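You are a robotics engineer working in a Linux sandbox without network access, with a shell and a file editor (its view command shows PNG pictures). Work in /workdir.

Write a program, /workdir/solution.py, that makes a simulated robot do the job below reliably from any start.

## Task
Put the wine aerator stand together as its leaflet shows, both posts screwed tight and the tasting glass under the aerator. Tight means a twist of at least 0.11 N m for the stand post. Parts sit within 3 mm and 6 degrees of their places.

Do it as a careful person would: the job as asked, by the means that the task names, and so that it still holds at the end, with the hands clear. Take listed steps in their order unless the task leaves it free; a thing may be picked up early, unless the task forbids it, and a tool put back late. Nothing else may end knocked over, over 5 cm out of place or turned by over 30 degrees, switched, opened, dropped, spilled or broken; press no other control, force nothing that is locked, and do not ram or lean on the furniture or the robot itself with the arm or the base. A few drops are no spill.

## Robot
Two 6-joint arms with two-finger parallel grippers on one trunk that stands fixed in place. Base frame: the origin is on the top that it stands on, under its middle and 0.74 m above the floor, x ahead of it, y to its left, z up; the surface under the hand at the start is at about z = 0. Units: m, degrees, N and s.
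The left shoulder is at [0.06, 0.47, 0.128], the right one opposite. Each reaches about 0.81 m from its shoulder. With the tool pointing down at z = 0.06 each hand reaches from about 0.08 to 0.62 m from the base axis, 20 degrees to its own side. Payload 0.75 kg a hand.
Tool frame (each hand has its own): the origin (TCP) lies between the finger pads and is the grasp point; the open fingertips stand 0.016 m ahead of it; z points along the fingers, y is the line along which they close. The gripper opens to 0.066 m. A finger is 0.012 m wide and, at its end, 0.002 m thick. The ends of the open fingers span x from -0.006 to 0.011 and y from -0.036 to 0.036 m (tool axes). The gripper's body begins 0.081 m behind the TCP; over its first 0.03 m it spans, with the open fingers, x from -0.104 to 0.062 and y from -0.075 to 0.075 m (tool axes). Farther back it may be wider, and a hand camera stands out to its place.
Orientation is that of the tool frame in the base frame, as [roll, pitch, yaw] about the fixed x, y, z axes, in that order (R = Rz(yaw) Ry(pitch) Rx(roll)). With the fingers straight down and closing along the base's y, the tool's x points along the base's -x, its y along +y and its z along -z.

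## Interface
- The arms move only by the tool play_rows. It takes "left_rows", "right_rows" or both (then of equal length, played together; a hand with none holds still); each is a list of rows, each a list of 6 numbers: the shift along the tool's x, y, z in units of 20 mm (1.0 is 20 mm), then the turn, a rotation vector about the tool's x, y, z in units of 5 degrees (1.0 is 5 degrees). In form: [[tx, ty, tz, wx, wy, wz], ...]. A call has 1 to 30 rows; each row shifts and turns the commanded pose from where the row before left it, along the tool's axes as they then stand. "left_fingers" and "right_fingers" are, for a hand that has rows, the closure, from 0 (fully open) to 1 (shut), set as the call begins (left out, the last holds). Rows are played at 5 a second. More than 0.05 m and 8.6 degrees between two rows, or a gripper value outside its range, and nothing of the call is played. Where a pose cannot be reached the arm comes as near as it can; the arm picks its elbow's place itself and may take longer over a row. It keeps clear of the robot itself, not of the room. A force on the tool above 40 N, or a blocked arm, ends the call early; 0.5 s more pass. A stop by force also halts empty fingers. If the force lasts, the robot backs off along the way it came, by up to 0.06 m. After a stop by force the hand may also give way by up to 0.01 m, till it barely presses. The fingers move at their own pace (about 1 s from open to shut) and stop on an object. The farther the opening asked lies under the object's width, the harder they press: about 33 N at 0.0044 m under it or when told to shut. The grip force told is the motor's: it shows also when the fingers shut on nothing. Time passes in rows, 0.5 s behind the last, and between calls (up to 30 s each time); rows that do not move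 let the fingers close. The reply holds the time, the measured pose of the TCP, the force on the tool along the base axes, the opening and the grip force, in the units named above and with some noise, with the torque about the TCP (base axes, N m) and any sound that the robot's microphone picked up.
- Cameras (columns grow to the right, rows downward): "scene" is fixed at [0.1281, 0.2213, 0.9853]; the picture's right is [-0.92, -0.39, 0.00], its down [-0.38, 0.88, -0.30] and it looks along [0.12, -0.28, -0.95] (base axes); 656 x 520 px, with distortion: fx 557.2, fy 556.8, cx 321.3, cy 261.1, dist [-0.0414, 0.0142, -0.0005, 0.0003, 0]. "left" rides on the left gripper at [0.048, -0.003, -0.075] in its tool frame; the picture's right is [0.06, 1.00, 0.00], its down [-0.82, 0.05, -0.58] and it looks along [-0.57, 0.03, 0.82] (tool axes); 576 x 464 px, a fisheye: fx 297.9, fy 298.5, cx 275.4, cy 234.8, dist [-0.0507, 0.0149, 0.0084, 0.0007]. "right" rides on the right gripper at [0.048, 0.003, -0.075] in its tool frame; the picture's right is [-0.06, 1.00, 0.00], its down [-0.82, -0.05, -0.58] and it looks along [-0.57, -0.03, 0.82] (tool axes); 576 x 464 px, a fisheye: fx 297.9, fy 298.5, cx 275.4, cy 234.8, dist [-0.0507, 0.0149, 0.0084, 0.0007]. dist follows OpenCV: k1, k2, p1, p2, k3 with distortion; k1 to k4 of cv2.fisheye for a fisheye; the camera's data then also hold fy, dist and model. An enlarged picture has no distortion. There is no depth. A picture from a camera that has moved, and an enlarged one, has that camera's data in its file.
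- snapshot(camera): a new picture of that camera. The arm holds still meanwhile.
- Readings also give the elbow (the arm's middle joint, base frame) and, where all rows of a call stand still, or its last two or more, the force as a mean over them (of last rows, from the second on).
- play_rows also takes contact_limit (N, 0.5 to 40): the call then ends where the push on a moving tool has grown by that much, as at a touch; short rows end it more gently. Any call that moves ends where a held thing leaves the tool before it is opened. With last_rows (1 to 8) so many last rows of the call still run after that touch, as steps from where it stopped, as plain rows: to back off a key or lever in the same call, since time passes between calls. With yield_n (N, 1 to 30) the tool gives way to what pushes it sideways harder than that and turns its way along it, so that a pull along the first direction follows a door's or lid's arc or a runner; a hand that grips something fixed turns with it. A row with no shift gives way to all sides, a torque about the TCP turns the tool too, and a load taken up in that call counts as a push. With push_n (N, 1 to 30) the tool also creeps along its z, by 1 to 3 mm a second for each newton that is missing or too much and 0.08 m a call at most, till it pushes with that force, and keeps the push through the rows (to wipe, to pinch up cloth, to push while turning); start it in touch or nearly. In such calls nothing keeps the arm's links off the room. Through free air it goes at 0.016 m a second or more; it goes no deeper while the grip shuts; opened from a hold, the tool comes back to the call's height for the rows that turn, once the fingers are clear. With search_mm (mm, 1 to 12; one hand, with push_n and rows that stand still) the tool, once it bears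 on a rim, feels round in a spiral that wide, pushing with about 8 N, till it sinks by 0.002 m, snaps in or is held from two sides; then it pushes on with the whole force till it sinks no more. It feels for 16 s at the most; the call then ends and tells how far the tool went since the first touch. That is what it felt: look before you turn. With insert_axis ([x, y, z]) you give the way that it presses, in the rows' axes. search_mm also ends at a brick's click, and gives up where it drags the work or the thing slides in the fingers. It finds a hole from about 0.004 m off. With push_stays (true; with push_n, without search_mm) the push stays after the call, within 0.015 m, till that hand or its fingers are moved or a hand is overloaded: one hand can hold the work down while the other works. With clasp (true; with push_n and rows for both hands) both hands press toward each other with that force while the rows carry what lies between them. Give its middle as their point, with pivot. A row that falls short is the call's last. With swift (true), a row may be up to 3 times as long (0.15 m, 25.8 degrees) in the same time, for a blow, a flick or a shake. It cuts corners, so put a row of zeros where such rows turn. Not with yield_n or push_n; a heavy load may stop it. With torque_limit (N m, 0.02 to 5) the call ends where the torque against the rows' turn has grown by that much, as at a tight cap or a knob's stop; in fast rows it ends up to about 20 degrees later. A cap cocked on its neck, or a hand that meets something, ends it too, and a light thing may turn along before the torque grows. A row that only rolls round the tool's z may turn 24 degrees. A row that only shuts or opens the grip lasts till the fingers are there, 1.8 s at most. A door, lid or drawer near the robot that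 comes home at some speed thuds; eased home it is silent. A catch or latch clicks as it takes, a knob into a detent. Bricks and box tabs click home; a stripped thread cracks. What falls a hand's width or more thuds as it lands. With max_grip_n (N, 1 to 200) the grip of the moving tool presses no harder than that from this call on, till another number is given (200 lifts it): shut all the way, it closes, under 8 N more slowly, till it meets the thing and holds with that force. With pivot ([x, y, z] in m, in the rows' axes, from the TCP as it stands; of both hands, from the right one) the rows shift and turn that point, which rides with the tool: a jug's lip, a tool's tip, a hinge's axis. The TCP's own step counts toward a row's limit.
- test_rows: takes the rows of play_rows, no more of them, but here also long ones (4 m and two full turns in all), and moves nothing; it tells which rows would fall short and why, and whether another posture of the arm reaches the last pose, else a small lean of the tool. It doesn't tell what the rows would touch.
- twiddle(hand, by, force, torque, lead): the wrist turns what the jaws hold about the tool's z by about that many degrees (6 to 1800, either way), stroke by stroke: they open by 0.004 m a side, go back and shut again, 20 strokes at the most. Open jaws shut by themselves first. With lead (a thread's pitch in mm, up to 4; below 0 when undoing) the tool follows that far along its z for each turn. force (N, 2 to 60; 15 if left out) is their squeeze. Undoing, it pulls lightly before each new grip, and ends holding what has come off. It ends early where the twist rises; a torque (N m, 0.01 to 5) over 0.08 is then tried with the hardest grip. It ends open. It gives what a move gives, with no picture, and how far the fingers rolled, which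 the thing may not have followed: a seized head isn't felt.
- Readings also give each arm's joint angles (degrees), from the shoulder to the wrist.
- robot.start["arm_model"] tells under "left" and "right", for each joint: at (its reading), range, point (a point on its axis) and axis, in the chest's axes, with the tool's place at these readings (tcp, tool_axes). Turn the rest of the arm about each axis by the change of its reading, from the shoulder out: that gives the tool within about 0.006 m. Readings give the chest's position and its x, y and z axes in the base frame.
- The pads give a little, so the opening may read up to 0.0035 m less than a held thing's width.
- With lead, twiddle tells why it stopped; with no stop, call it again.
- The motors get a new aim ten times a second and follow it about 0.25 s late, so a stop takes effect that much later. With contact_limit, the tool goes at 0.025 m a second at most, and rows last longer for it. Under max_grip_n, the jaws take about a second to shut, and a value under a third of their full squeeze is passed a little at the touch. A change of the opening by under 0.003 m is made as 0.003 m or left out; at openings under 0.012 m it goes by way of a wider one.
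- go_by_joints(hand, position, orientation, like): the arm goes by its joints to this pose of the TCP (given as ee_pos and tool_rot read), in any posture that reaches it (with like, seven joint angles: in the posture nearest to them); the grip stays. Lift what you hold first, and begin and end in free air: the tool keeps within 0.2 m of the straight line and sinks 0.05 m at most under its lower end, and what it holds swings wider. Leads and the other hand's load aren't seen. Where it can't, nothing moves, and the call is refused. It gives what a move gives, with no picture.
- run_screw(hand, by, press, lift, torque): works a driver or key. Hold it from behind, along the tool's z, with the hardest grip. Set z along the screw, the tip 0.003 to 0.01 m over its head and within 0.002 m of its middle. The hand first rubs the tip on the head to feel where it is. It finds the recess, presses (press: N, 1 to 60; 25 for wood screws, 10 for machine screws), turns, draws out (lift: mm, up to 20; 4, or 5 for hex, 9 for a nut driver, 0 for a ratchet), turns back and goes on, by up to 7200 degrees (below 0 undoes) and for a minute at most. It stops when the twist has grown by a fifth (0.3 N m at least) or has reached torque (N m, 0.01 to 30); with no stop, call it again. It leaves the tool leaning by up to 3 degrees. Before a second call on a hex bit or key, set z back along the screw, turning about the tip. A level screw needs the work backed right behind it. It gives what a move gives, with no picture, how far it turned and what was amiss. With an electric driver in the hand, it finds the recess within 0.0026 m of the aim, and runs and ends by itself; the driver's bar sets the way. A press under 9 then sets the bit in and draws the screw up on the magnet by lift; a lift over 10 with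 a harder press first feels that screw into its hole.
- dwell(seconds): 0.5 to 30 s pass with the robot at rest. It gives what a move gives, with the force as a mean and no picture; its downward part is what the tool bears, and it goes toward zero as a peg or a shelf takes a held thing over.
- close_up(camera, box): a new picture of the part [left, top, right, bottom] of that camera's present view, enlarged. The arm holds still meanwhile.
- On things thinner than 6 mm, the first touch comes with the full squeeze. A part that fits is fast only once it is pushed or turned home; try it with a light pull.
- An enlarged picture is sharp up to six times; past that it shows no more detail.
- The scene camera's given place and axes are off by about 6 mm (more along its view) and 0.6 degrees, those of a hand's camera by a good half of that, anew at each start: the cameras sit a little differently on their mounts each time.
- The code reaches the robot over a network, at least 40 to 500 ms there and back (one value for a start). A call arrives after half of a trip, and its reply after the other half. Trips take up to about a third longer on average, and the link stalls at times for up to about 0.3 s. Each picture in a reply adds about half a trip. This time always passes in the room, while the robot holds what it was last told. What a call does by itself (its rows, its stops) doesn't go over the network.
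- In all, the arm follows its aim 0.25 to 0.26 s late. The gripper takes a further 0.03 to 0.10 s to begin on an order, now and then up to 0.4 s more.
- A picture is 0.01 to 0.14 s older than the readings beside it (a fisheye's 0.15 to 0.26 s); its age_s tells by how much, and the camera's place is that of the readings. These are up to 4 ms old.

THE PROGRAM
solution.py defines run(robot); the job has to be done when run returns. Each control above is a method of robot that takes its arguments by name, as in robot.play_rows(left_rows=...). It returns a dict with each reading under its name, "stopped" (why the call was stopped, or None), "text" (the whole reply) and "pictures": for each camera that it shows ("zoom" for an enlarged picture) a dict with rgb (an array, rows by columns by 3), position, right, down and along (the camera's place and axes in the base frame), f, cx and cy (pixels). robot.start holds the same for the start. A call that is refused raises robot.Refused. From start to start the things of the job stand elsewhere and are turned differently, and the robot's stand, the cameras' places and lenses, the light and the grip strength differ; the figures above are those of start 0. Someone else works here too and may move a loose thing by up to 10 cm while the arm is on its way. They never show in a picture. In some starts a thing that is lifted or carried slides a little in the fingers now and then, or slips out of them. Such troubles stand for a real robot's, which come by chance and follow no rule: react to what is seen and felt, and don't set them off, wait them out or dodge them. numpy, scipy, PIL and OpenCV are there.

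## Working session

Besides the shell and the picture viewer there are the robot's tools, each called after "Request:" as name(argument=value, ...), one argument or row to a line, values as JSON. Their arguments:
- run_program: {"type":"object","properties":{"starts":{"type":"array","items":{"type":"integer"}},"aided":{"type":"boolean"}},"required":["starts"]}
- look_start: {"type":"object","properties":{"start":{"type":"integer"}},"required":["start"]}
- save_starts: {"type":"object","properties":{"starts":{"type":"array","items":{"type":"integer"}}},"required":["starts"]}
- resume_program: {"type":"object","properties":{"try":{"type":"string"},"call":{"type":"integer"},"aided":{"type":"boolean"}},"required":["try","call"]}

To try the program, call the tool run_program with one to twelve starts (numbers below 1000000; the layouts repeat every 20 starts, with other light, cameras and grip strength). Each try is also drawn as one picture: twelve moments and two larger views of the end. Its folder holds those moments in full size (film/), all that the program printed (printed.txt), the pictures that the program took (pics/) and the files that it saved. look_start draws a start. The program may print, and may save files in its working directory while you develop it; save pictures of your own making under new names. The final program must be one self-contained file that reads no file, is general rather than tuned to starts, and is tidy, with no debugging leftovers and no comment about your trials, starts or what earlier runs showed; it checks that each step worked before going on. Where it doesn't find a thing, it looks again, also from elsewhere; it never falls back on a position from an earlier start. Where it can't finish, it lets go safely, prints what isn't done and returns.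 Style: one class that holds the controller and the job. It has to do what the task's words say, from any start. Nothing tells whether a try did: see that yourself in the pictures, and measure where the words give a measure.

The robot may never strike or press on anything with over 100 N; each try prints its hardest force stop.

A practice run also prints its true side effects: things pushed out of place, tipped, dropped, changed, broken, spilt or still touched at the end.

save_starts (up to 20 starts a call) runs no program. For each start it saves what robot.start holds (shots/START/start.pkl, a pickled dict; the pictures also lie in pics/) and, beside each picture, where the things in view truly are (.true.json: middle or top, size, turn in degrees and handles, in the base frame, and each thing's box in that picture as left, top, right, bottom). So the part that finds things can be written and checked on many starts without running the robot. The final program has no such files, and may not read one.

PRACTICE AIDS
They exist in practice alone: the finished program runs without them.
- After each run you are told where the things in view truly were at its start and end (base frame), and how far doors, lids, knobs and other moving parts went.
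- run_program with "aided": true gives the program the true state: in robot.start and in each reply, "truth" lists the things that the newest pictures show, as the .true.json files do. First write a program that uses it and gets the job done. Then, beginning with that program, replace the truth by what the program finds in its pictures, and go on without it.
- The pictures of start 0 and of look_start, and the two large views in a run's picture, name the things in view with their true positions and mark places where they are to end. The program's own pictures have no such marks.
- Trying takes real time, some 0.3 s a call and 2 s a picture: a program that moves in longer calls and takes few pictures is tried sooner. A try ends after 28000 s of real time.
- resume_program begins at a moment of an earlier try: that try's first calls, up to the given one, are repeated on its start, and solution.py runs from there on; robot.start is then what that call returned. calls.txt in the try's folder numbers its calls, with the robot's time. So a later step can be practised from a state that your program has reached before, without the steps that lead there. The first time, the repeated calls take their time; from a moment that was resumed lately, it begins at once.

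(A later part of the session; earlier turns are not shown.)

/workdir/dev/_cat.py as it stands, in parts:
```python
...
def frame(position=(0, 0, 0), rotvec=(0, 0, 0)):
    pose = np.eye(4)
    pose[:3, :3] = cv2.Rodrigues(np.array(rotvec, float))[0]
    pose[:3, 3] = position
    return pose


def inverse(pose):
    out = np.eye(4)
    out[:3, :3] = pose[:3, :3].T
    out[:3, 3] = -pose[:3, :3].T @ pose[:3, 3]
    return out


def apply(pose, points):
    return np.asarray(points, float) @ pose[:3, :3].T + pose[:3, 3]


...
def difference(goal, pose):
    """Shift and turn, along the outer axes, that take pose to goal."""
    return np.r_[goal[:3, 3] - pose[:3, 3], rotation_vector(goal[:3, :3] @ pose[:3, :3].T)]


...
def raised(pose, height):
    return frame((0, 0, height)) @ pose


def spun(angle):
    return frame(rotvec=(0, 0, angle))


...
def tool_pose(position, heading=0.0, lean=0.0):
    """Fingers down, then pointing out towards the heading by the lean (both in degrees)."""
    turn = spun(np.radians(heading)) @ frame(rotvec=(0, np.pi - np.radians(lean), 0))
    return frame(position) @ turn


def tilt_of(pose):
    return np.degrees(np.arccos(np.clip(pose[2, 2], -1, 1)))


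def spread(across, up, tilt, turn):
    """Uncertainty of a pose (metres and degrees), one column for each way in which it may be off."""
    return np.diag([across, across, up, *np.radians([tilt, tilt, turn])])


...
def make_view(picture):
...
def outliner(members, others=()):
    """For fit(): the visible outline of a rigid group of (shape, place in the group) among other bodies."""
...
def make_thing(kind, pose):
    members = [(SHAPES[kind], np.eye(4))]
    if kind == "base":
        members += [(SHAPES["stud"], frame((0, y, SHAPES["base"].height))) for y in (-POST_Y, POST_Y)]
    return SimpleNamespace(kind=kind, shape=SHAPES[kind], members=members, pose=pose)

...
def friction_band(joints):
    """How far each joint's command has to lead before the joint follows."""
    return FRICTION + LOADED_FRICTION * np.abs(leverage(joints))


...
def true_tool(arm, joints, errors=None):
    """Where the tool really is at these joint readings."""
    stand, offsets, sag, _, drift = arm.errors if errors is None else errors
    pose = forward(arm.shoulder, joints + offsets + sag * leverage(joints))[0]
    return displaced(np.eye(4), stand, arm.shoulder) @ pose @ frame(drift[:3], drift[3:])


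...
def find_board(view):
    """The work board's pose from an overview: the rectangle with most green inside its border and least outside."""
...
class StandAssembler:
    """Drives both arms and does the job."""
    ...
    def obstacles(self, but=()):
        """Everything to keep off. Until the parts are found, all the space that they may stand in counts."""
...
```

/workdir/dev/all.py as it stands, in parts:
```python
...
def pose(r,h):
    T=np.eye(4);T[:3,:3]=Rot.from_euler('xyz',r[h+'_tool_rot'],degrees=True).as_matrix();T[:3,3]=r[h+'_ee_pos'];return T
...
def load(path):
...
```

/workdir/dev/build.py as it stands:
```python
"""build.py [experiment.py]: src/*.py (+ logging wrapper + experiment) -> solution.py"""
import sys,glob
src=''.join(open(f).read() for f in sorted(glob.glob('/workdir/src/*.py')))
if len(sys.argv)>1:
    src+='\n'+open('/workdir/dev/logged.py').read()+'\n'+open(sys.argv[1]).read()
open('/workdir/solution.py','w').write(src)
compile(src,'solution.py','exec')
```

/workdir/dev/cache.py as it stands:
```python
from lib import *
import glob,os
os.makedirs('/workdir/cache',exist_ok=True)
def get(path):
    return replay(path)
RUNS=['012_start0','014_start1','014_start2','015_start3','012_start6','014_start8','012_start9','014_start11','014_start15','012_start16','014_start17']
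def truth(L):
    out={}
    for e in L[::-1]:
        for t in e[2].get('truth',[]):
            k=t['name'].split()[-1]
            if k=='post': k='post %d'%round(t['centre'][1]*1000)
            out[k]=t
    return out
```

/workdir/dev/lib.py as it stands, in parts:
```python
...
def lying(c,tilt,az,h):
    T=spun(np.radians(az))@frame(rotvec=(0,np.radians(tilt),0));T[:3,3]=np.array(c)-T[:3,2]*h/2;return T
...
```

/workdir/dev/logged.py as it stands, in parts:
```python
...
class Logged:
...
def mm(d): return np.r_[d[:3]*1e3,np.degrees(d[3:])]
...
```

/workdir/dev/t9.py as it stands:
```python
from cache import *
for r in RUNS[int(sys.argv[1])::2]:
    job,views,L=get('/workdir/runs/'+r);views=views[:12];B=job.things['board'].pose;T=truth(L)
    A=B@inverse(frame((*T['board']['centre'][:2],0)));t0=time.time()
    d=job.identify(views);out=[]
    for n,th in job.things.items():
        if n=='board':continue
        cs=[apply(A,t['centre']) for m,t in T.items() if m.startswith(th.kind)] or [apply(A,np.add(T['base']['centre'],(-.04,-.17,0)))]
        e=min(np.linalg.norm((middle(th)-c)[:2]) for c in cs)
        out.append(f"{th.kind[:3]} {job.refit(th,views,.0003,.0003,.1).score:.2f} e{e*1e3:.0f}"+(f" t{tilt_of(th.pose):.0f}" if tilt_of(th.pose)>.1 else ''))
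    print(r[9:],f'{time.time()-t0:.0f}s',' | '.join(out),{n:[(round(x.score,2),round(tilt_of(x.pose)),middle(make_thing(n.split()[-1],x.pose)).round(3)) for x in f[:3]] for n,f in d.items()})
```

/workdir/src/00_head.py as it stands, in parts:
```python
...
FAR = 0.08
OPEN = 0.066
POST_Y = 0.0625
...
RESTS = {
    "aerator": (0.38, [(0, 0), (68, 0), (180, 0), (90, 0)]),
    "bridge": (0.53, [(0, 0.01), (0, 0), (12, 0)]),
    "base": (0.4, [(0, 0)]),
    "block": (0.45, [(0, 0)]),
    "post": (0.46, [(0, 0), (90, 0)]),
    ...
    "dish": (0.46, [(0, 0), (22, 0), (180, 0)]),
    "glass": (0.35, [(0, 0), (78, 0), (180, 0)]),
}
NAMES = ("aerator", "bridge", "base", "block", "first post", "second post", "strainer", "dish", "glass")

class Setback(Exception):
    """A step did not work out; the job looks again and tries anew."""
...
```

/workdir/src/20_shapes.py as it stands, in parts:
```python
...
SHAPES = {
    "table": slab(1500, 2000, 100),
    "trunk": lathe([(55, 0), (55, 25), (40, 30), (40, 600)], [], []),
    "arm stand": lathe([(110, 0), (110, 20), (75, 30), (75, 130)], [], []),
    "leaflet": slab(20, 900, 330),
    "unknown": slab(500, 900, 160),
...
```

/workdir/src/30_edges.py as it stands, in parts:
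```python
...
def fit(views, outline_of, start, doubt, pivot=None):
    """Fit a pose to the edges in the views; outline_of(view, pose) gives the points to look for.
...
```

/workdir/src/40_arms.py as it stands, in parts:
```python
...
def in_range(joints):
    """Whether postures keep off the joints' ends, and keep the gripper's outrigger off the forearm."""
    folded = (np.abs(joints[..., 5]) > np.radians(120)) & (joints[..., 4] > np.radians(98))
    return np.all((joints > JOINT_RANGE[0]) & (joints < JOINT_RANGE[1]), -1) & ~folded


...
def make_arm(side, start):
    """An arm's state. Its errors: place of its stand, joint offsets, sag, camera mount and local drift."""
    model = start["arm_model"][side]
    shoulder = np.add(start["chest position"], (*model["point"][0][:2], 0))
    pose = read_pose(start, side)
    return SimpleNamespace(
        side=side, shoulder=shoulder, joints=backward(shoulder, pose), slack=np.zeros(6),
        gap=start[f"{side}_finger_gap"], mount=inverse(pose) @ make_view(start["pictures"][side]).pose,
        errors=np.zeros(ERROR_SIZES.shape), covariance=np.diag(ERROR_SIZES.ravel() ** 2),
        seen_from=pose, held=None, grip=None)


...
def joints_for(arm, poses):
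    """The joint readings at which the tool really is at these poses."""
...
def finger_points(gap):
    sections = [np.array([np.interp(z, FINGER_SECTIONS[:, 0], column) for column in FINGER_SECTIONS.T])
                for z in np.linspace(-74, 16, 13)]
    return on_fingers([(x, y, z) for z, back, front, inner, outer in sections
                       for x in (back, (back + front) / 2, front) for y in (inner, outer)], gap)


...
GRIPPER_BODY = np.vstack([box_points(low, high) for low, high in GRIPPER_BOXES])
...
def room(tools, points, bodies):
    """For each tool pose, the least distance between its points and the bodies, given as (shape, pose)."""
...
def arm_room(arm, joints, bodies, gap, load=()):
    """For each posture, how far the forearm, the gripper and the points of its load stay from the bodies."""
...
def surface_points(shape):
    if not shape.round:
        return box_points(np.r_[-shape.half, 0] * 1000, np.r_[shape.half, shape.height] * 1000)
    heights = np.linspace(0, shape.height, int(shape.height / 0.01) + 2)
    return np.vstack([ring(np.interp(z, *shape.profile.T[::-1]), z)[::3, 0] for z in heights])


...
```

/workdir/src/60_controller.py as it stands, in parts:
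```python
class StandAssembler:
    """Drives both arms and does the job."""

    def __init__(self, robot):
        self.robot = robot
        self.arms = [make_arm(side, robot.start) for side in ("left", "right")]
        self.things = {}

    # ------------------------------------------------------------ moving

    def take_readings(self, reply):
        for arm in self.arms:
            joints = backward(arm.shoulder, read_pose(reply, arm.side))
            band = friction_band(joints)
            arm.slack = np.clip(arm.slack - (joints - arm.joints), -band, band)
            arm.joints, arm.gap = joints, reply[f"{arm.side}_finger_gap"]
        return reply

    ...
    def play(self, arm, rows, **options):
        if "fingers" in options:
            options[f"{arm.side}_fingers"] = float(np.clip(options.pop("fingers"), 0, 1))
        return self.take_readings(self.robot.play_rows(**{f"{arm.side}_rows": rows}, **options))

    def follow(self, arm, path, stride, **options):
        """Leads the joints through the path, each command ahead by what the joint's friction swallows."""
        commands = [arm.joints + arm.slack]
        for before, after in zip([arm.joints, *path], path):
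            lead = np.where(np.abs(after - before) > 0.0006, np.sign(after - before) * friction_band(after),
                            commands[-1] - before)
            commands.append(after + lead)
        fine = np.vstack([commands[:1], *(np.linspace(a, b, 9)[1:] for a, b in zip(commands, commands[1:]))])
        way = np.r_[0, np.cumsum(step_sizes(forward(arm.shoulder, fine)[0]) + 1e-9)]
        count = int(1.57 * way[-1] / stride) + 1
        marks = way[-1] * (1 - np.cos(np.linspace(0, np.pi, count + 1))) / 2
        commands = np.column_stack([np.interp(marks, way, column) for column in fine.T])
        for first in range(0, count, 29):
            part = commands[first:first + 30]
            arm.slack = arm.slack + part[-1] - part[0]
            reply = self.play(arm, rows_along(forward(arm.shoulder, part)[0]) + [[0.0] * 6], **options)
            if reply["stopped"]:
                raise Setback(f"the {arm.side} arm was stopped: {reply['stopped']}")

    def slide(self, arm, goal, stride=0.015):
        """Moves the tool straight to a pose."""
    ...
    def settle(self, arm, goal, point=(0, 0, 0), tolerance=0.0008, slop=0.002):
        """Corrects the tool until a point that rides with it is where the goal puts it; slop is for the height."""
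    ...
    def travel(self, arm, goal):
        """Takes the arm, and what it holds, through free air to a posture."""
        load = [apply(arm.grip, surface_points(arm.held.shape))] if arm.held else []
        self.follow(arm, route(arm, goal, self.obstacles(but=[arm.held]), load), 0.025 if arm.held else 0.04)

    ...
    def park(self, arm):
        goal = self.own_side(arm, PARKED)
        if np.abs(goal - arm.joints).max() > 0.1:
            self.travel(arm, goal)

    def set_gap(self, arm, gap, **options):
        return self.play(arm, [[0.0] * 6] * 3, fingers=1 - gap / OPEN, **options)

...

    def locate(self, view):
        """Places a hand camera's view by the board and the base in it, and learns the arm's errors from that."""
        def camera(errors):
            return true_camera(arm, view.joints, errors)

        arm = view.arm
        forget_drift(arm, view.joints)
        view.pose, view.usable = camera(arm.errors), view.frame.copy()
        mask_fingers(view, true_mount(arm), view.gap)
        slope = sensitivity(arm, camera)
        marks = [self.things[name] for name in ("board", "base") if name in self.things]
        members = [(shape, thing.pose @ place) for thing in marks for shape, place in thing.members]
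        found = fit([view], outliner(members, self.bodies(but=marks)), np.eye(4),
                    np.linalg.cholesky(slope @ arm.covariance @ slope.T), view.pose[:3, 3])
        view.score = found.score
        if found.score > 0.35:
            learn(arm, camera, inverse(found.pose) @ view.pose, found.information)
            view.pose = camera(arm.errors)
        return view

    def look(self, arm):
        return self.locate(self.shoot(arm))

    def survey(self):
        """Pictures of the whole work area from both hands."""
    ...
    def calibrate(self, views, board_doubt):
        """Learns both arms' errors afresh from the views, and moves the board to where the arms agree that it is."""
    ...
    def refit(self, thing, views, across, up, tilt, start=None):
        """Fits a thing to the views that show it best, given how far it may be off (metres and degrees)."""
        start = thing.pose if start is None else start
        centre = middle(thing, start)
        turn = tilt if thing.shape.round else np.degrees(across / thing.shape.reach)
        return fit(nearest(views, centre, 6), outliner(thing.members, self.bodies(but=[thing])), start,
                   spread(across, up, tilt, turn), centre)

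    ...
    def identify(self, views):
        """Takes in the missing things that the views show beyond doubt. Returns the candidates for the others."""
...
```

```bash
cd /workdir
python3 - <<'EOF'
p='src/00_head.py';s=open(p).read()
s=s.replace('"glass": (0.35,','"glass": (0.33,')
s=s.replace('NAMES = (','''# For each part: its width between the fingers, the height of their pads on it, and how deep it goes into its seat.
HOLDS = {"post": (0.0224, 0.103, 0.012), "dish": (0.058, 0.0105, 0.004), "glass": (0.055, 0.038, 0.002),
         "bridge": (0.052, 0.007, 0.012), "aerator": (0.054, 0.069, 0.03), "strainer": (0.056, 0.0215, 0.014)}
PAD = np.array([0.003, 0, 0.01])
NAMES = (''')
open(p,'w').write(s)
p='src/40_arms.py';s=open(p).read()
s=s.replace("seen_from=pose, held=None, grip=None)","seen_from=pose, held=None, grip=None, pressing=False)")
open(p,'w').write(s)
open('src/55_grasps.py','w').write('''

# ---------------------------------------------------------------- grasps

def opening_for(thing):
    return min(HOLDS[thing.kind][0] + 0.018, OPEN)


def symmetries(shape):
    return np.array([spun(angle) for angle in np.radians(np.arange(0, 360, 10 if shape.round else 180))])


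def holds_of(thing):
    """The different ways to hold a thing, as tool poses in its frame, and what speaks against each."""
    ways = [(shift, lean, roll) for shift in ([0] if thing.shape.round else [0, -0.03, 0.03])
            for lean in range(0, 181, 10) for roll in (0, np.pi)]
    poses = [tool_pose((0, shift, HOLDS[thing.kind][1]), 90, lean) @ spun(roll) @ frame(-PAD) for shift, lean, roll in ways]
    return np.array(poses), np.array([8 * abs(shift) + 0.6 * np.sin(np.radians(lean)) ** 2 for shift, lean, _ in ways])


def backed_off(thing, pose, tools):
    """The tool poses drawn back along the fingers until these are clear of the thing."""
    points = apply(pose, surface_points(thing.shape))
    depth = np.sum(tools[..., :3, 3] * tools[..., :3, 2], -1) - (tools[..., :3, 2] @ points.T).min(-1)
    out = tools.copy()
    out[..., :3, 3] -= tools[..., :3, 2] * (depth[..., None] + 0.028)
    return out


def clearing(thing, pose, bodies):
    """How high a thing has to rise from a pose to be free of all around it."""
    heights = np.arange(0.028, 0.1, 0.006)
    free = room(np.array([raised(pose, height) for height in heights]), surface_points(thing.shape), bodies) > 0.012
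    return heights[free.argmax()]


def awkwardness(joints):
    """What speaks against postures: a stretched arm sticks and slips, and a twisted wrist has little way left."""
    return (np.maximum(0.85 - joints[..., 2], 0) + 0.15 * joints[..., 3] ** 2 + 0.02 * joints[..., 5] ** 2
            + np.maximum(0.6 - joints[..., 4], 0))


def grasp_costs(arm, thing, pose, tools, bodies):
    """What speaks against taking up or setting down a thing at a pose with the tool so; infinite if it cannot be done."""
    floors = [body for body in bodies if any(body[0] is SHAPES[kind] for kind in ("table", "board", "base"))]
    others = [body for body in bodies if not any(body is floor for floor in floors)]
    back, high = backed_off(thing, pose, tools), raised(tools, clearing(thing, pose, bodies))
    stops = np.array([tools, (tools + back) / 2, back, (tools + high) / 2, high])
    joints = joints_for(arm, stops.reshape(-1, 4, 4)).reshape(len(stops), -1, 6)
    costs = np.where(in_range(joints).all(0) & (tools[:, 2, 2] < 0.1), awkwardness(joints).max(0), np.inf)
    gap = opening_for(thing)
    for points, near, least, wanted in ((np.vstack(finger_points(gap)), floors, 0.001, 0.003),
                                        (GRIPPER_BODY, [*floors, (thing.shape, pose)], 0.005, 0.015)):
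        left = np.isfinite(costs)
        space = room(tools[left], points, near)
        costs[left] += np.where(space < least, np.inf, np.maximum(1 - space / wanted, 0))
    space = np.full(len(tools), FAR)
    for postures in joints:
        left = np.isfinite(costs) & (space > 0.003)
        if left.any():
            space[left] = np.minimum(space[left], arm_room(arm, postures[left], others, gap))
    return costs + np.where(space > 0.003, 2 * np.maximum(1 - space / 0.016, 0) ** 2, np.inf) + 2 * tools[:, 2, 1] ** 2


def grasp_table(arms, thing, pose, bodies):
    """For each arm and hold, the cost of the best grasp of a thing at a pose, and the tool's pose for it."""
    holds, faults = holds_of(thing)
    tools = pose @ symmetries(thing.shape)[None] @ holds[:, None]
    costs = np.array([grasp_costs(arm, thing, pose, tools.reshape(-1, 4, 4), bodies).reshape(tools.shape[:2])
                      for arm in arms])
    return SimpleNamespace(pose=pose, costs=costs.min(2) + faults / 2, tools=tools[np.arange(len(holds)), costs.argmin(2)])


def first_leg(tables):
    """The first move on the cheapest way from the first table's pose to the last one's: (table, arm, hold), cost."""
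    costs = np.array([table.costs.ravel() for table in tables])
    both = costs[:, None] + costs[None]
    legs = both.min(2) + 1.5
    np.fill_diagonal(legs, np.inf)
    remaining = np.r_[np.full(len(tables) - 1, np.inf), 0]
    for _ in range(3):
        remaining = np.minimum(remaining, (legs + remaining).min(1))
    stop = np.argmin(legs[0] + remaining)
    return (tables[stop], *np.unravel_index(both[0, stop].argmin(), tables[0].costs.shape)), (legs[0] + remaining)[stop]
''')
EOF
cat > dev/t11.py <<'EOF'
from cache import *
def world(s):
    st=pickle.load(open(f'/workdir/shots/{s}/start.pkl','rb'));job=StandAssembler(SimpleNamespace(start=st))
    T={t['name'].split()[-1]:t for t in json.load(open(f'/workdir/shots/{s}/pics/000_scene.true.json'))['things']}
    B=frame((*T['base']['centre'][:2],.01));th=job.things
    th['board']=make_thing('board',B@frame((.02,0,-.01)));th['base']=make_thing('base',B);th['block']=make_thing('block',B@frame((-.04,-.17,0)))
    th['bridge']=make_thing('bridge',B@frame((.105,-.23,.01)));th['first post']=make_thing('post',B@frame((.09,.17,0)));th['second post']=make_thing('post',B@frame((.09,.255,0)))
    AZ={(0,'aerator'):-95,(17,'aerator'):180,(1,'glass'):180,(16,'glass'):-139}
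    for k in('dish','glass','aerator','strainer'): th[k]=make_thing(k,lying(T[k]['centre'],T[k]['tilt'],AZ.get((s,k),180),SHAPES[k].height))
    return job
if __name__=='__main__':
  for s in range(int(sys.argv[1]),20,2):
    job=world(s);B=job.things['base'].pose;out=[];t0=time.time()
    for n,seat in(('first post',(0,-POST_Y,.016)),('second post',(0,POST_Y,.016)),('dish',(0,0,.012)),('glass',(0,0,.016)),('bridge',(0,0,.151)),('aerator',(0,0,.113)),('strainer',(0,0,.184))):
        th=job.things[n];bod=job.obstacles(but=[th]);tb=[grasp_table(job.arms,th,P,bod) for P in(th.pose,B@frame(seat))]
        (t,a,h),c=first_leg(tb);H=holds_of(th)[0][h]
        out.append(f"{n[:3]} {'LR'[a]}{180-tilt_of(H):3.0f} {c-1.5:.1f}" if np.isfinite(c) else f"{n[:3]} NONE {tb[0].costs.min(1)} {tb[1].costs.min(1)}")
        th.pose=B@frame(seat)
    print(f'{s:2} {time.time()-t0:.0f}s',' | '.join(out))
EOF
cd dev && export OMP_NUM_THREADS=1 OPENBLAS_NUM_THREADS=1 && (python3 t11.py 0 & python3 t11.py 1 > /tmp/o2; wait; cat /tmp/o2)
```

```text
 0 5s fir L 20 0.1 | sec L  0 0.0 | dis NONE [0.   0.41] [inf inf] | gla R  0 0.7 | bri R 10 0.1 | aer R 30 0.6 | str R 20 0.9
 2 6s fir L 20 0.1 | sec L  0 0.0 | dis NONE [0. 0.] [inf inf] | gla L  0 0.7 | bri R 10 0.1 | aer R 20 0.1 | str L 20 0.8
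 4 5s fir L 30 0.2 | sec L 10 0.0 | dis NONE [0.   0.62] [inf inf] | gla L 50 1.7 | bri R  0 0.0 | aer R 10 0.1 | str R 10 0.8
 6 5s fir L 30 0.2 | sec L 10 0.0 | dis NONE [0.1 0. ] [inf inf] | gla R  0 0.7 | bri R  0 0.0 | aer R 10 0.1 | str R 10 0.8
 8 5s fir L 20 0.1 | sec L  0 0.0 | dis NONE [0.07 0.22] [inf inf] | gla L  0 0.7 | bri R 10 0.1 | aer R 20 0.2 | str R 20 0.9
10 5s fir L 30 0.2 | sec L 10 0.0 | dis NONE [0.  0.1] [inf inf] | gla R  0 0.7 | bri R  0 0.0 | aer R 10 0.1 | str R 10 0.8
12 5s fir L 30 0.2 | sec L 10 0.0 | dis NONE [0.   0.16] [inf inf] | gla NONE [0.   0.34] [ inf 0.66] | bri R  0 0.0 | aer R 10 0.1 | str R 10 0.8
14 5s fir L 20 0.1 | sec L  0 0.0 | dis NONE [0. 0.] [inf inf] | gla L  0 0.7 | bri R 10 0.1 | aer R 20 0.2 | str L 20 0.8
16 5s fir L 20 0.1 | sec L  0 0.0 | dis NONE [0.   0.29] [inf inf] | gla NONE [0.39 0.38] [0.66 0.66] | bri R 10 0.1 | aer L 20 0.1 | str R 10 0.8
18 5s fir L 20 0.1 | sec L  0 0.0 | dis NONE [0.   0.73] [inf inf] | gla L  0 0.7 | bri R 10 0.1 | aer R 20 0.2 | str R 20 0.9
 1 5s fir L 20 0.1 | sec L  0 0.0 | dis NONE [0. 0.] [inf inf] | gla L 60 1.3 | bri R 10 0.1 | aer L 20 0.2 | str R 20 0.9
 3 6s fir L 20 0.1 | sec L  0 0.0 | dis NONE [ 0. inf] [inf inf] | gla L  0 0.7 | bri R 10 0.1 | aer L 20 0.2 | str R 20 0.9
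 5 5s fir L 20 0.1 | sec L  0 0.0 | dis NONE [ 0. inf] [inf inf] | gla L  0 0.7 | bri R 10 0.1 | aer L 20 0.2 | str R 20 0.9
 7 5s fir L 20 0.1 | sec L  0 0.0 | dis NONE [0.   0.37] [inf inf] | gla L  0 0.7 | bri R 10 0.1 | aer R 20 0.2 | str R 20 0.9
 9 5s fir L 20 0.1 | sec L  0 0.0 | dis NONE [0.08 0.07] [inf inf] | gla L  0 0.7 | bri R 10 0.1 | aer R 20 0.2 | str R 10 0.8
11 5s fir L 20 0.1 | sec L  0 0.0 | dis NONE [0.   0.22] [inf inf] | gla R  0 0.7 | bri R 10 0.1 | aer R 20 0.2 | str R 20 0.9
13 5s fir L 20 0.1 | sec L  0 0.0 | dis NONE [0.01 0.1 ] [inf inf] | gla L  0 0.7 | bri R 10 0.1 | aer R 20 0.2 | str R 20 0.9
15 5s fir L 10 0.0 | sec L  0 0.0 | dis NONE [0. 0.] [inf inf] | gla L  0 0.7 | bri R 20 0.3 | aer R 30 0.4 | str R 30 1.1
17 5s fir L 20 0.1 | sec L  0 0.0 | dis NONE [0. 0.] [inf inf] | gla L  0 0.7 | bri R 10 0.1 | aer R 20 0.3 | str R 20 0.9
19 5s fir L 20 0.1 | sec L  0 0.0 | dis NONE [0.   0.28] [inf inf] | gla L  0 0.7 | bri R 10 0.1 | aer R 20 0.2 | str R 20 0.9
```

```bash
cd /workdir && python3 - <<'EOF'
p='src/00_head.py';s=open(p).read()
s=s.replace('"dish": (0.058, 0.0105, 0.004)','"dish": (0.058, 0.0135, 0.004)')
s=s.replace('PAD = np','''# The leaflet's order: each part, what it sits on, and how high above that one's foot.
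SEATS = {"first post": ("base", 0.016), "second post": ("base", 0.016), "dish": ("base", 0.012), "glass": ("base", 0.015),
         "bridge": ("base", 0.151), "aerator": ("bridge", -0.038), "strainer": ("aerator", 0.071)}
PITCH = 0.00125
PAD = np''')
open(p,'w').write(s)
p='src/60_controller.py';s=open(p).read()
s=s.replace('''        self.things = {}
''','''        self.things = {}
        self.placed = []
        self.first_stud = -POST_Y
''',1)
s=s.replace('''            band = friction_band(joints)
''','''            band = np.inf if arm.pressing else friction_band(joints)
''')
s=s.replace('''            if reply["stopped"]:
                raise Setback(f"the {arm.side} arm was stopped: {reply['stopped']}")
''','''            if reply["stopped"]:
                arm.slack, arm.pressing = np.zeros(6), False
                raise Setback(f"the {arm.side} arm was stopped: {reply['stopped']}")
''')
s=s.replace('''        marks = [self.things[name] for name in ("board", "base") if name in self.things]
''','''        marks = [self.things["board"], *self.firm_parts()]
''')
s=s.replace('''    def locate(self, view):''','''    def firm_parts(self):
        return [self.things[name] for name in ("base", *self.placed[:2]) if name in self.things]

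    def locate(self, view):''')
s+='''
    def track_stand(self, views, across=0.0015):
        """Follows the base, which lies loose, with all that stands on it."""
        base, firm = self.things["base"], self.firm_parts()
        members = [(shape, inverse(base.pose) @ thing.pose @ place) for thing in firm for shape, place in thing.members]
        found = fit(views, outliner(members, self.bodies(but=firm)), base.pose, spread(across, 0, 0, 600 * across))
        self.say('stand', found.score, found.count, mm(difference(found.pose, base.pose)))  # DBG
        if found.score < 0.22:
            raise Setback("the base is not where it was")
        motion = found.pose @ inverse(base.pose)
        for name in "base", *self.placed:
            self.things[name].pose = motion @ self.things[name].pose

    def track(self, thing, views, across, up, tilt):
        """Updates a thing's pose from the views; tells whether they show it there."""
        found = self.refit(thing, views, across, up, tilt)
        self.say('track', thing.kind, found.score, found.count, mm(difference(found.pose, thing.pose)))  # DBG
        seen = found.score > 0.62 * RESTS[thing.kind][0]
        if seen:
            thing.pose = found.pose
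        return seen

    def track_held(self, arm, view):
        """Finds out how the held thing lies in the fingers, where it can slide along the pads and turn between them."""
        thing, tool = arm.held, self.tool(arm)
        outline_of = outliner(thing.members, self.bodies(but=[thing]))
        axes = np.kron(np.eye(2), tool[:3, :3])
        for slack in (1, 4):
            doubt = np.diag([0.0015 * slack, 0.0004, 0.001 * slack, *np.radians([0.7, 2 * slack, 0.7])])
            found = fit([view], outline_of, tool @ arm.grip, axes @ doubt, apply(tool, PAD))
            self.say('held', slack, found.score, found.count, mm(axes.T @ difference(found.pose, tool @ arm.grip)))  # DBG
            if found.score > 0.62 * RESTS[thing.kind][0]:
                arm.grip, thing.pose = inverse(tool) @ found.pose, found.pose
                return
        raise Setback(f"the {thing.kind} cannot be made out in the fingers")

    # ------------------------------------------------------------ handling

    def seat(self, name):
        support, height = SEATS[name]
        across = {"first post": self.first_stud, "second post": -self.first_stud}.get(name, 0)
        return self.things[support].pose @ frame((0, across, height))

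    def take_over(self, arm):
        for other in self.arms:
            if other is not arm:
                self.park(other)

    def pick(self, arm, thing, tool):
        """Takes up a thing with the tool at about this pose, and lifts it free."""
        grip = inverse(tool) @ thing.pose
        self.take_over(arm)
        self.set_gap(arm, opening_for(thing))
        self.travel(arm, joints_for(arm, backed_off(thing, thing.pose, tool)))
        upright = abs(thing.pose[2, 2]) > 0.997
        if not self.track(thing, [self.look(arm)], 0.003, 0.0005, 0 if upright else 2):
            raise Setback(f"the {thing.kind} is not where it was")
        tool = thing.pose @ inverse(grip)
        self.settle(arm, backed_off(thing, thing.pose, tool), PAD, 0.0012, 0.003)
        self.slide(arm, tool, 0.008)
        self.settle(arm, tool, PAD, 0.001, 0.0012)
        self.say('at grasp', mm(difference(self.tool(arm), tool)))  # DBG
        self.set_gap(arm, 0)
        self.say('gap', arm.gap)  # DBG
        if abs(arm.gap + 0.0015 - HOLDS[thing.kind][0]) > 0.004:
            raise Setback(f"the fingers did not close on the {thing.kind} properly")
        height = clearing(thing, thing.pose, self.obstacles(but=[thing]))
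        arm.held, arm.grip = thing, inverse(self.tool(arm)) @ thing.pose
        arm.grip[1, 3] -= apply(arm.grip, (0, 0, HOLDS[thing.kind][1]))[1]
        self.slide(arm, raised(self.tool(arm), height), 0.008)
        self.track_held(arm, self.look(arm))

    def lower(self, arm, goal, point):
        """Lets the tool down in small steps, a little beyond the goal, or until it lags behind because it bears."""
        arm.pressing = True
        top = self.tool(arm)[2, 3] - goal[2, 3]
        for height in np.linspace(top, -0.003, int(top / 0.0035) + 2)[1:]:
            self.slide(arm, raised(goal, height))
            self.say('  lower', round(height * 1e3, 1), (apply(self.tool(arm), point) - apply(goal, point)) * 1e3, self.robot.last[arm.side + '_ft_force'])  # DBG
            if (apply(self.tool(arm), point) - apply(goal, point))[2] > height + 0.005:
                break

    def put(self, arm, name):
        """Sets the held part into its seat, and lets go of it once it is seen to sit there."""
        def sight():
            view = self.look(arm)
            self.track_stand([view])
            if support is not self.things["base"]:
                self.track(support, [view], 0.001, 0.0005, 0.3)
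            self.track_held(arm, view)
            return self.seat(name) @ turn @ inverse(arm.grip)

        thing, support, seat = arm.held, self.things[SEATS[name][0]], self.seat(name)
        bodies, turns = self.obstacles(but=[thing]), symmetries(thing.shape)
        costs = grasp_costs(arm, thing, seat, seat @ turns @ inverse(arm.grip), bodies)
        if not np.isfinite(costs).any():
            raise Setback(f"the {name} cannot be put in place the way it is held")
        turn, depth = turns[costs.argmin()], HOLDS[thing.kind][2]
        self.travel(arm, joints_for(arm, raised(seat @ turn @ inverse(arm.grip), clearing(thing, seat, bodies))))
        goal = sight()
        for _ in range(5):
            self.slide(arm, raised(goal, depth + 0.006), 0.008)
            arm.pressing = False
            goal = sight()
            self.settle(arm, raised(goal, depth + 0.004), arm.grip[:3, 3], 0.0006)
            self.lower(arm, goal, arm.grip[:3, 3])
            goal = sight()
            miss = apply(inverse(self.seat(name)), thing.pose[:3, 3])
            self.say('MISS', name, miss * 1e3, tilt_of(thing.pose))  # DBG
            if np.hypot(*miss[:2]) < 0.002 and miss[2] < (0.0085 if thing.kind == "post" else 0.002):
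                return self.let_go(arm)
        raise Setback(f"the {name} does not go into its seat")

    def let_go(self, arm):
        """Eases off, opens the fingers and draws them back."""
        thing = arm.held
        self.follow(arm, [arm.joints], 0.008)
        self.set_gap(arm, opening_for(thing))
        arm.held, arm.pressing = None, False
        self.slide(arm, backed_off(thing, thing.pose, self.tool(arm)), 0.008)

    def bring(self, name):
        thing = self.things[name]
        bodies = self.obstacles(but=[thing])
        tables = [grasp_table(self.arms, thing, pose, bodies) for pose in (thing.pose, self.seat(name))]
        (stop, side, hold), cost = first_leg(tables)
        self.say('PLAN', name, side, 180 - tilt_of(holds_of(thing)[0][hold]), cost)  # DBG
        arm = self.arms[side]
        self.pick(arm, thing, tables[0].tools[side, hold])
        self.put(arm, name)
        view = self.look(arm)
        self.track_stand([view])
        self.track(thing, [view], 0.0015, 0.0015, 1.5)
        self.say('PLACED', name, mm(difference(inverse(self.seat(name)) @ thing.pose, np.eye(4))))  # DBG
        self.placed.append(name)

    def take_stock(self):
        self.things["board"] = make_thing("board", find_board(make_view(self.robot.start["pictures"]["scene"])).pose)
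        views = self.survey()
        self.calibrate(views, 0.02)
        self.calibrate(views, 0)
        self.identify(views)
        self.calibrate(views, 0)
        for thing in list(self.things.values())[1:]:
            self.track(thing, views, 0.001, 0.001, 0 if abs(thing.pose[2, 2]) > 0.997 else 1)
        self.first_stud = -POST_Y * np.sign(self.things["base"].pose[1, 1])
'''
s=s.replace('''    # ------------------------------------------------------------ moving
''','''    def say(self, *a):  # DBG
        print(f"[{getattr(self.robot, 'n', 0)}]", *(round(float(x), 4 if abs(x) < .1 else 2) if isinstance(x, (float, np.floating)) else x for x in a), flush=True)  # DBG
  # DBG
    # ------------------------------------------------------------ moving
''')
s=s.replace('''            lead = np.where(np.abs(after - before) > 0.0006, np.sign(after - before) * friction_band(after),
                            commands[-1] - before)
''','''            band = friction_band(after)
            lead = np.where(np.abs(after - before) > 0.0006, np.sign(after - before) * band,
                            np.clip(commands[-1] - before, -band, band))
''')
open(p,'w').write(s)
EOF
cat > dev/e6.py <<'EOF'
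def run(robot):
    robot=Logged(robot);job=StandAssembler(robot);job.take_stock()
    job.bring('first post')
    post=job.things['first post'];arm=job.arms[1];job.take_over(arm)
    def over(roll,z=0):
        q=joints_for(arm,tool_pose(apply(post.pose,(0,0,.108+z)),60));q[5]=np.radians(roll);return q
    def see():
        v=job.look(arm);job.track_stand([v],.004);job.track(post,[v],.001,.001,.5)
        job.say('  post',mm(difference(inverse(job.seat('first post'))@post.pose,np.eye(4))),'base',mm(difference(job.things['base'].pose,B0)))
    B0=job.things['base'].pose
    job.set_gap(arm,.04);job.travel(arm,over(-140,.07));see();job.settle(arm,true_tool(arm,over(-140,.07)));job.slide(arm,true_tool(arm,over(-140)),.008)
    for k in range(8):
        job.follow(arm,[over(-140)],.04);see();job.settle(arm,true_tool(arm,over(-140)),tolerance=.0007)
        job.say('off axis',apply(inverse(job.tool(arm)),apply(post.pose,(0,0,.1)))*1e3)
        job.set_gap(arm,0);out=[]
        for i in range(14):
            r=job.play(arm,[[0,0,.0013,0,0,1.]]*4,torque_limit=.4)
            out.append((np.degrees(arm.joints[5]),r['right_ft_torque'][2]*100,r['right_ft_force'][2],np.hypot(*r['right_ft_force'][:2])))
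            if r['stopped'] or 'sound' in r['text']: print(r['text']);break
        job.say('stroke',k);print(np.array(out).T.round().astype(int))
        job.set_gap(arm,.04);arm.slack[:]=0
        if r['stopped']:break
    see()
EOF
python3 dev/build.py dev/e6.py && cd dev && python3 t11.py 1 | cut -c1-130
```

```text
 1 5s fir L 20 0.1 | sec L  0 0.0 | dis L 60 2.5 | gla L 60 1.3 | bri R 10 0.1 | aer L 20 0.2 | str R 20 0.9
 3 5s fir L 20 0.1 | sec L  0 0.0 | dis NONE [ 0. inf] [inf inf] | gla L  0 0.7 | bri R 10 0.1 | aer L 20 0.2 | str R 20 0.9
 5 5s fir L 20 0.1 | sec L  0 0.0 | dis L 60 2.2 | gla L  0 0.7 | bri R 10 0.1 | aer L 20 0.2 | str R 20 0.9
 7 5s fir L 20 0.1 | sec L  0 0.0 | dis R 50 2.3 | gla L  0 0.7 | bri R 10 0.1 | aer R 20 0.2 | str R 20 0.9
 9 5s fir L 20 0.1 | sec L  0 0.0 | dis L 50 2.3 | gla L  0 0.7 | bri R 10 0.1 | aer R 20 0.2 | str R 10 0.8
11 5s fir L 20 0.1 | sec L  0 0.0 | dis NONE [0.   0.08] [inf inf] | gla R  0 0.7 | bri R 10 0.1 | aer R 20 0.2 | str R 20 0.9
13 5s fir L 20 0.1 | sec L  0 0.0 | dis NONE [0.01 0.04] [inf inf] | gla L  0 0.7 | bri R 10 0.1 | aer R 20 0.2 | str R 20 0.9
15 5s fir L 10 0.0 | sec L  0 0.0 | dis R 60 2.4 | gla L  0 0.7 | bri R 20 0.3 | aer R 30 0.4 | str R 30 1.1
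17 5s fir L 20 0.1 | sec L  0 0.0 | dis L 50 2.5 | gla L  0 0.7 | bri R 10 0.1 | aer R 20 0.3 | str R 20 0.9
19 5s fir L 20 0.1 | sec L  0 0.0 | dis L 60 2.2 | gla L  0 0.7 | bri R 10 0.1 | aer R 20 0.2 | str R 20 0.9
```

Request:
run_program(
  starts=[3],
  aided=true,
)

```text
start 3: the program crashed; ended at 510 s after 260 calls; force stops 0; side effects: none; picture: runs/016_start3/film.png
truly, at the start (base frame, m): steel drip dish middle [0.288, 0.186, 0.018], turned 96.0 degrees; stemless tasting glass middle [0.183, 0.145, 0.046], turned 70.0 degrees; oak bridge middle [0.429, -0.23, 0.026], turned -90.0 degrees; wine aerator middle [0.206, -0.009, 0.053], turned -123.0 degrees; sediment strainer middle [0.197, -0.265, 0.023], turned -153.0 degrees; stand post middle [0.414, 0.17, 0.084], turned -90.0 degrees; stand post middle [0.414, 0.255, 0.084], turned -90.0 degrees; slate stand base middle [0.324, 0.0, 0.024], turned -90.0 degrees; aerator stand work board middle [0.344, 0.0, 0.031], turned -90.0 degrees; aerator stand leaflet middle [0.632, -0.084, 0.133], turned -92.0 degrees
truly, at the end (base frame, m): steel drip dish middle [0.288, 0.186, 0.018], turned 96.0 degrees; stemless tasting glass middle [0.183, 0.145, 0.046], turned 70.0 degrees; oak bridge middle [0.429, -0.23, 0.026], turned -90.0 degrees; wine aerator middle [0.206, -0.009, 0.053], turned -123.0 degrees; sediment strainer middle [0.197, -0.265, 0.023], turned -153.0 degrees; stand post middle [0.414, 0.17, 0.084], turned -90.0 degrees; stand post middle [0.323, -0.027, 0.1], turned -154.0 degrees; aerator stand work board middle [0.344, 0.0, 0.031], turned -90.0 degrees; slate stand base middle [0.339, 0.033, 0.024], turned -105.0 degrees; aerator stand leaflet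 middle [0.632, -0.084, 0.133], turned -92.0 degrees; sealed tea tin middle [0.154, 0.645, 0.011], turned -90.0 degrees
.21]
[226] track post 0.54 222 [ 0.06 -0.05 -0.2  -0.01 -0.08  0.  ]
[226]   post [ -0.87   0.05   2.11  -0.02  -0.23 -30.22] base [-0.2  -0.12 -0.    0.   -0.    0.29]
[227] off axis [0.28 2.22 6.46]
[242] stroke 5
[[-122 -102  -82  -62  -41  -21   -1   18   38   58   78   98  118  139]
 [  46   47   42   41   31   31   35   35   39   53   49   40   39   32]
 [   2   -1    0    0    1   -1    1    0    0   -1    0    0    0    0]
 [  11    3    5    3    2    3    1    3    1    3    4    5    3    1]]
[247] stand 0.43 450 [ 2.84  8.86  0.    0.    0.   -9.81]
[247] track post 0.57 222 [-0.09 -0.   -0.09  0.    0.02 -0.  ]
[247]   post [ -0.96   0.04   2.02  -0.03  -0.21 -30.22] base [ 2.64  8.74 -0.    0.   -0.   -9.52]
[249] off axis [0.49 2.57 7.87]
time: 506.6
left_ee_pos: [0.2553, 0.4452, 0.2843]
left_tool_rot: [-177.6, -3.5, 176.9]
left_ft_force: [0.1, 1.0, 0.7]
left_ft_torque: [-0.01, -0.03, 0.0]
left_finger_gap: 0.0399
left_finger_force: 0.0
left_joint angles: [4.7, -27.3, 0.0, 105.5, 2.6, 105.4, 2.2]
left_elbow: [-0.0251, 0.477, 0.422]
right_ee_pos: [0.3059, -0.0451, 0.1362]
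right_tool_rot: [-177.8, 0.6, -138.6]
right_ft_force: [0.7, 1.4, 0.5]
right_ft_torque: [0.05, 0.02, 0.0]
right_finger_gap: 0.0
right_finger_force: 24.6
right_joint angles: [60.9, 27.9, 0.0, 67.7, -2.3, 84.6, 19.6]
right_elbow: [0.1541, -0.3009, 0.365]
right joints allow a turn about the tool's z of: [150.0, -190.0]
chest position: [-0.0001, -0.0001, 0.128]
chest axes: [[1.0, 0.0, 0.0], [0.0, 1.0, 0.0], [0.0, 0.0, 1.0]]
stopped in row 4 (right hand): the held thing left the tool; the commanded pose is now the measured one
[258] stroke 6
[[-121 -101  -81  -61  -41  -21   -1   20]
 [  35   34   33   34   39   58   26    0]
 [   0    4    2    4    5    0    3    0]
 [  10    4   11    7    7   13    7    2]]
[261] stand 0.13 296 [ 3.82 -3.99  0.   -0.    0.    0.08]
Traceback (most recent call last):
  File "solution.py", line 1385, in run
    see()
    ~~~^^
  File "solution.py", line 1370, in see
    v=job.look(arm);job.track_stand([v],.004);job.track(post,[v],.001,.001,.5)
                    ~~~~~~~~~~~~~~~^^^^^^^^^^
  File "solution.py", line 1194, in track_stand
    raise Setback("the base is not where it was")
<run_path>.Setback: the base is not where it was
```

```bash
cd /workdir && head -c 7000 runs/016_start3/printed.txt
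```

```text
[39] track aerator 0.67 1181 [ 0.05 -0.1  -0.02  0.    0.    0.  ]
[39] track bridge 0.69 1257 [ 0.09 -0.21  0.2   0.   -0.    0.1 ]
[39] track block 0.71 748 [-0.06 -0.35  0.61 -0.    0.    0.15]
[39] track post 0.63 903 [-0.39  0.86  0.84  0.    0.    0.  ]
[39] track post 0.66 1138 [0.06 0.66 0.46 0.   0.   0.  ]
[39] track strainer 0.62 990 [-0.41  0.06  0.73  0.    0.    0.  ]
[39] track dish 0.59 967 [0.37 0.53 0.15 0.   0.   0.  ]
[39] track glass 0.39 1056 [0.27 0.39 0.41 0.   0.   0.  ]
[39] track base 0.59 1400 [ 0.1   0.01 -0.22  0.   -0.   -0.04]
[39] PLAN first post 0 20.0 1.61
[43] track post 0.57 223 [ 0.35  0.8  -0.07  0.    0.    0.  ]
[48] at grasp [ 0.43 -0.06 -0.43  0.12  0.1   0.13]
[49] gap 0.0208
[52] held 1 0.62 174 [-0.37 -0.18 -0.37  0.11 -0.54 -0.04]
[55] stand 0.38 105 [ 0.05  0.09  0.   -0.    0.    0.06]
[55] held 1 0.66 174 [ 0.02  0.06 -0.09 -0.03 -0.03  0.01]
[58] stand 0.37 104 [-0.09  0.01  0.   -0.    0.    0.02]
[58] held 1 0.64 174 [-0.06  0.01 -0.   -0.   -0.04  0.  ]
[67]   lower 14.3 [-1.49 -0.25 12.78] [2.2, -2.9, 1.9]
[68]   lower 10.9 [ 0.2  -3.36 12.54] [5.0, -9.5, 7.9]
[69]   lower 7.4 [ 1.09 -4.62 12.82] [1.6, -5.2, 6.6]
[71] stand 0.37 105 [ 0.19  0.25  0.   -0.    0.    0.  ]
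[71] held 1 0.66 178 [ 4.53  0.28 -1.81 -0.16  2.76  0.06]
[71] MISS first post [-1.46 -0.65 12.82] 1.78
[74] stand 0.38 102 [-0.2 -0.1  0.  -0.   0.   0. ]
[74] held 1 0.68 178 [ 0.09 -0.01 -0.01  0.    0.06 -0.  ]
[77]   lower 11.8 [-1.82 -0.14 12.81] [-2.4, 2.9, 3.2]
[78]   lower 8.1 [-0.41 -2.01 12.53] [3.3, -8.1, 8.6]
[79]   lower 4.4 [ 1.09 -4.4  12.58] [2.6, -8.2, 11.3]
[81] stand 0.38 96 [ 0.16  0.05  0.    0.   -0.   -0.07]
[81] held 1 0.66 182 [ 4.55 -0.28 -2.1   0.15  2.83 -0.07]
[81] MISS first post [-1.96 -0.22 12.62] 1.93
[84] stand 0.39 91 [-0.09  0.01  0.   -0.    0.    0.06]
[84] held 1 0.67 182 [ 0.08 -0.01 -0.02  0.    0.05 -0.  ]
[89]   lower 14.4 [ 0.83 -1.35 15.16] [0.9, -1.9, 1.8]
[90]   lower 10.9 [ 0.4  -0.5  10.27] [0.6, -1.8, 2.6]
[91]   lower 7.5 [-0.15 -0.39  8.36] [6.3, -11.3, -0.4]
[92]   lower 4.0 [ 0.02 -0.67  7.28] [4.5, -10.8, 1.9]
[93]   lower 0.5 [ 0.21 -0.12  4.48] [4.0, -6.8, 2.4]
[94]   lower -3.0 [ 0.84 -0.12  4.46] [1.5, 1.0, 11.6]
[96] stand 0.37 96 [ 0.22 -0.07  0.    0.   -0.   -0.16]
[96] held 1 0.66 181 [ 0.12 -0.51 -0.02  0.25  0.06 -0.12]
[96] MISS first post [ 0.27 -0.3   4.29] 0.33
[101] stand 0.4 110 [ 0.11 -0.16  0.   -0.    0.    0.05]
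[101] track post 0.7 225 [ 0.03 -0.11 -0.03 -0.09 -0.03 -0.  ]
[101] PLACED first post [  0.14  -0.25   4.26  -0.35  -0.24 -30.22]
[107] stand 0.38 471 [ 0.27 -0.05  0.    0.   -0.   -0.31]
[107] track post 0.45 226 [-0.28  0.29  0.    0.15  0.13 -0.  ]
[107]   post [ -0.14   0.03   4.26  -0.25  -0.07 -30.22] base [ 0.27 -0.05  0.    0.   -0.   -0.31]
[113] stand 0.42 458 [-0.06  0.02  0.    0.    0.    0.08]
[113] track post 0.54 222 [ 0.02  0.39  0.09  0.18  0.01 -0.  ]
[113]   post [ -0.13   0.42   4.35  -0.08  -0.01 -30.22] base [ 0.21 -0.04  0.   -0.    0.   -0.23]
[115] off axis [ 0.38 -0.07  8.52]
[130] stroke 0
[[-120 -101  -80  -60  -41  -20    0   20   40   60   80  100  120  139]
 [   9   14   16   11   11   14   15   14   13   13   13   15   17   17]
 [  -1    0   -2    0    0    0   -2   -1    0   -2   -2   -1   -2   -1]
 [   1    2    5    1    2    8    4    0    1    2    4    2    3    2]]
[135] stand 0.42 455 [-0.25 -0.01  0.    0.   -0.    0.45]
[135] track post 0.54 222 [-0.11 -0.08 -0.45  0.   -0.08  0.  ]
[135]   post [ -0.23   0.35   3.9   -0.05  -0.08 -30.22] base [-0.04 -0.05 -0.    0.    0.    0.22]
[138] off axis [2.36 2.48 8.64]
[153] stroke 1
[[-121 -100  -81  -61  -41  -21   -1   19   40   59   79   99  119  139]
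 [  12   15   14   12   13   13   12   14   12   12   10   14   12   14]
 [   3    4    7    6    3    5    1    0    7    2    2    0    0    0]
 [   2    2    4    5    3    5    6    8    7    4    2    7    6    7]]
[158] stand 0.38 431 [-0.17  0.02  0.    0.    0.    0.21]
[158] track post 0.49 195 [-0.27 -0.11 -0.45 -0.03  0.   -0.  ]
[158]   post [ -0.5    0.23   3.46  -0.08  -0.09 -30.22] base [-0.2  -0.02 -0.    0.    0.    0.43]
[161] off axis [1.57 0.86 7.7 ]
[176] stroke 2
[[-120 -100  -80  -61  -40  -20   -1   20   40   60   80  100  120  140]
 [  13   15   13   13   18   11   13   10   11   11   13   13    9   15]
 [   0   -1   -1   -4   -2    0   -1   -1   -2    0    0    0    0    0]
 [   3    1    2    4    5    1    1    1    1    7    8    2    8    1]]
[181] stand 0.39 456 [-0.16 -0.    0.    0.   -0.    0.18]
[181] track post 0.53 222 [-0.16 -0.07 -0.59  0.01 -0.07  0.  ]
[181]   post [ -0.66   0.16   2.86  -0.05  -0.16 -30.22] base [-0.36 -0.02 -0.    0.   -0.    0.6 ]
[183] off axis [2.08 1.62 9.63]
[198] stroke 3
[[-121 -101  -81  -61  -41  -21   -1   19   39   60   80   99  119  139]
 [  17   11   12   14   10   10   10   13   12   15   13   20   31   34]
 [   0    0    0    4    4    0    1    0    3    0    2   -1    2    3]
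 [   5    2    3    5    9    2    4    2    5    2    5    3    2    5]]
[203] stand 0.38 458 [ 0.03 -0.05  0.    0.   -0.   -0.1 ]
[203] track post 0.55 222 [-0.27 -0.06 -0.55  0.02  0.    0.  ]
[203]   post [ -0.93   0.1    2.31  -0.04  -0.15 -30.22] base [-0.33 -0.07 -0.    0.   -0.    0.5 ]
[206] off axis [1.75 2.21 8.41]
[221] stroke 4
[[-121 -102  -81  -61  -41  -21   -1   19   39   59   79   99  119  139]
 [  46   50   47   38   35   27   33   35   39   45   48   45   40   33]
 [   0    3    1    1    1    1    1    4    2    0    4    0   -1   -1]
 [   3    2    1    0    3    8    4    2    4    2    5    1    2    3]]
[226] stand 0.41 458 [ 0.13 -0.04  0.    0.   -0.   -0.21]
[226] track post 0.54 222 [ 0.06 -0.05 -0.2  -0.01 -0.08  0.  ]
[226]   post [ -0.87   0.05   2.11  -0.02  -0.23 -30.22] base [-0.2  -0.12 -0.    0.   -0.    0.29]
[227] off axis [0.28 2.22 6.46]
[242] stroke 5
[[-122 -102  -82  -62  -41  -21   -1   18   38   58   78   98  118  139]
 [  46   47   42   41   31   31   35   35   39   53   49   40   39   32]
 [   2   -1    0    0    1   -1    1    0    0   -1    0    0    0    0]
 [  11    3    5    3    2    3    1    3    1    3    4    5    3    1]]
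[247] stand 0.43 450 [ 2.84  8.86  0.    0.    0.   -9.81]
[247] track post 0.57 222 [-0.09 -0.   -0.09  0.    0.02 -0.  ]
[247]   post [ -0.96   0.04   2.02  -0.03  -0.21 -30.22] base [ 2.64  8.74 -0.    0.   -0.   -9.52]
[249] off axis [0.49 2.57 7.87]
time: 506.6
left_ee_pos: [0.2553, 0.4452, 0.2843]
left_tool_rot: [-177.6, -3.5, 176.9]
left_ft_force: [0.1, 1.0, 0.7]
left_ft_torque: [-0.01, -0.03, 0.0]
left_finger_gap: 0.0399
left_finger_force: 0.0
left_joint angles: [4.7, -27.3, 0.0, 105.5, 2.6, 105.4, 2.2]
left_elbow: [-0.0251, 0.477, 0.422]
right_ee_pos: [0.3059, -0.0451, 0.1362]
right_tool_rot: [-177.8, 0.6, -138.6]
right_ft_force: [0.7, 1.4, 0.5]
right_ft_torque: [0.05, 0.02, 0.0]
right_finger_gap: 0.0
right_finger_force: 24.6
right_joint angles: [60.9, 27.9, 0.0, 67.7, -2.3, 84.6, 19.6]
right_
```

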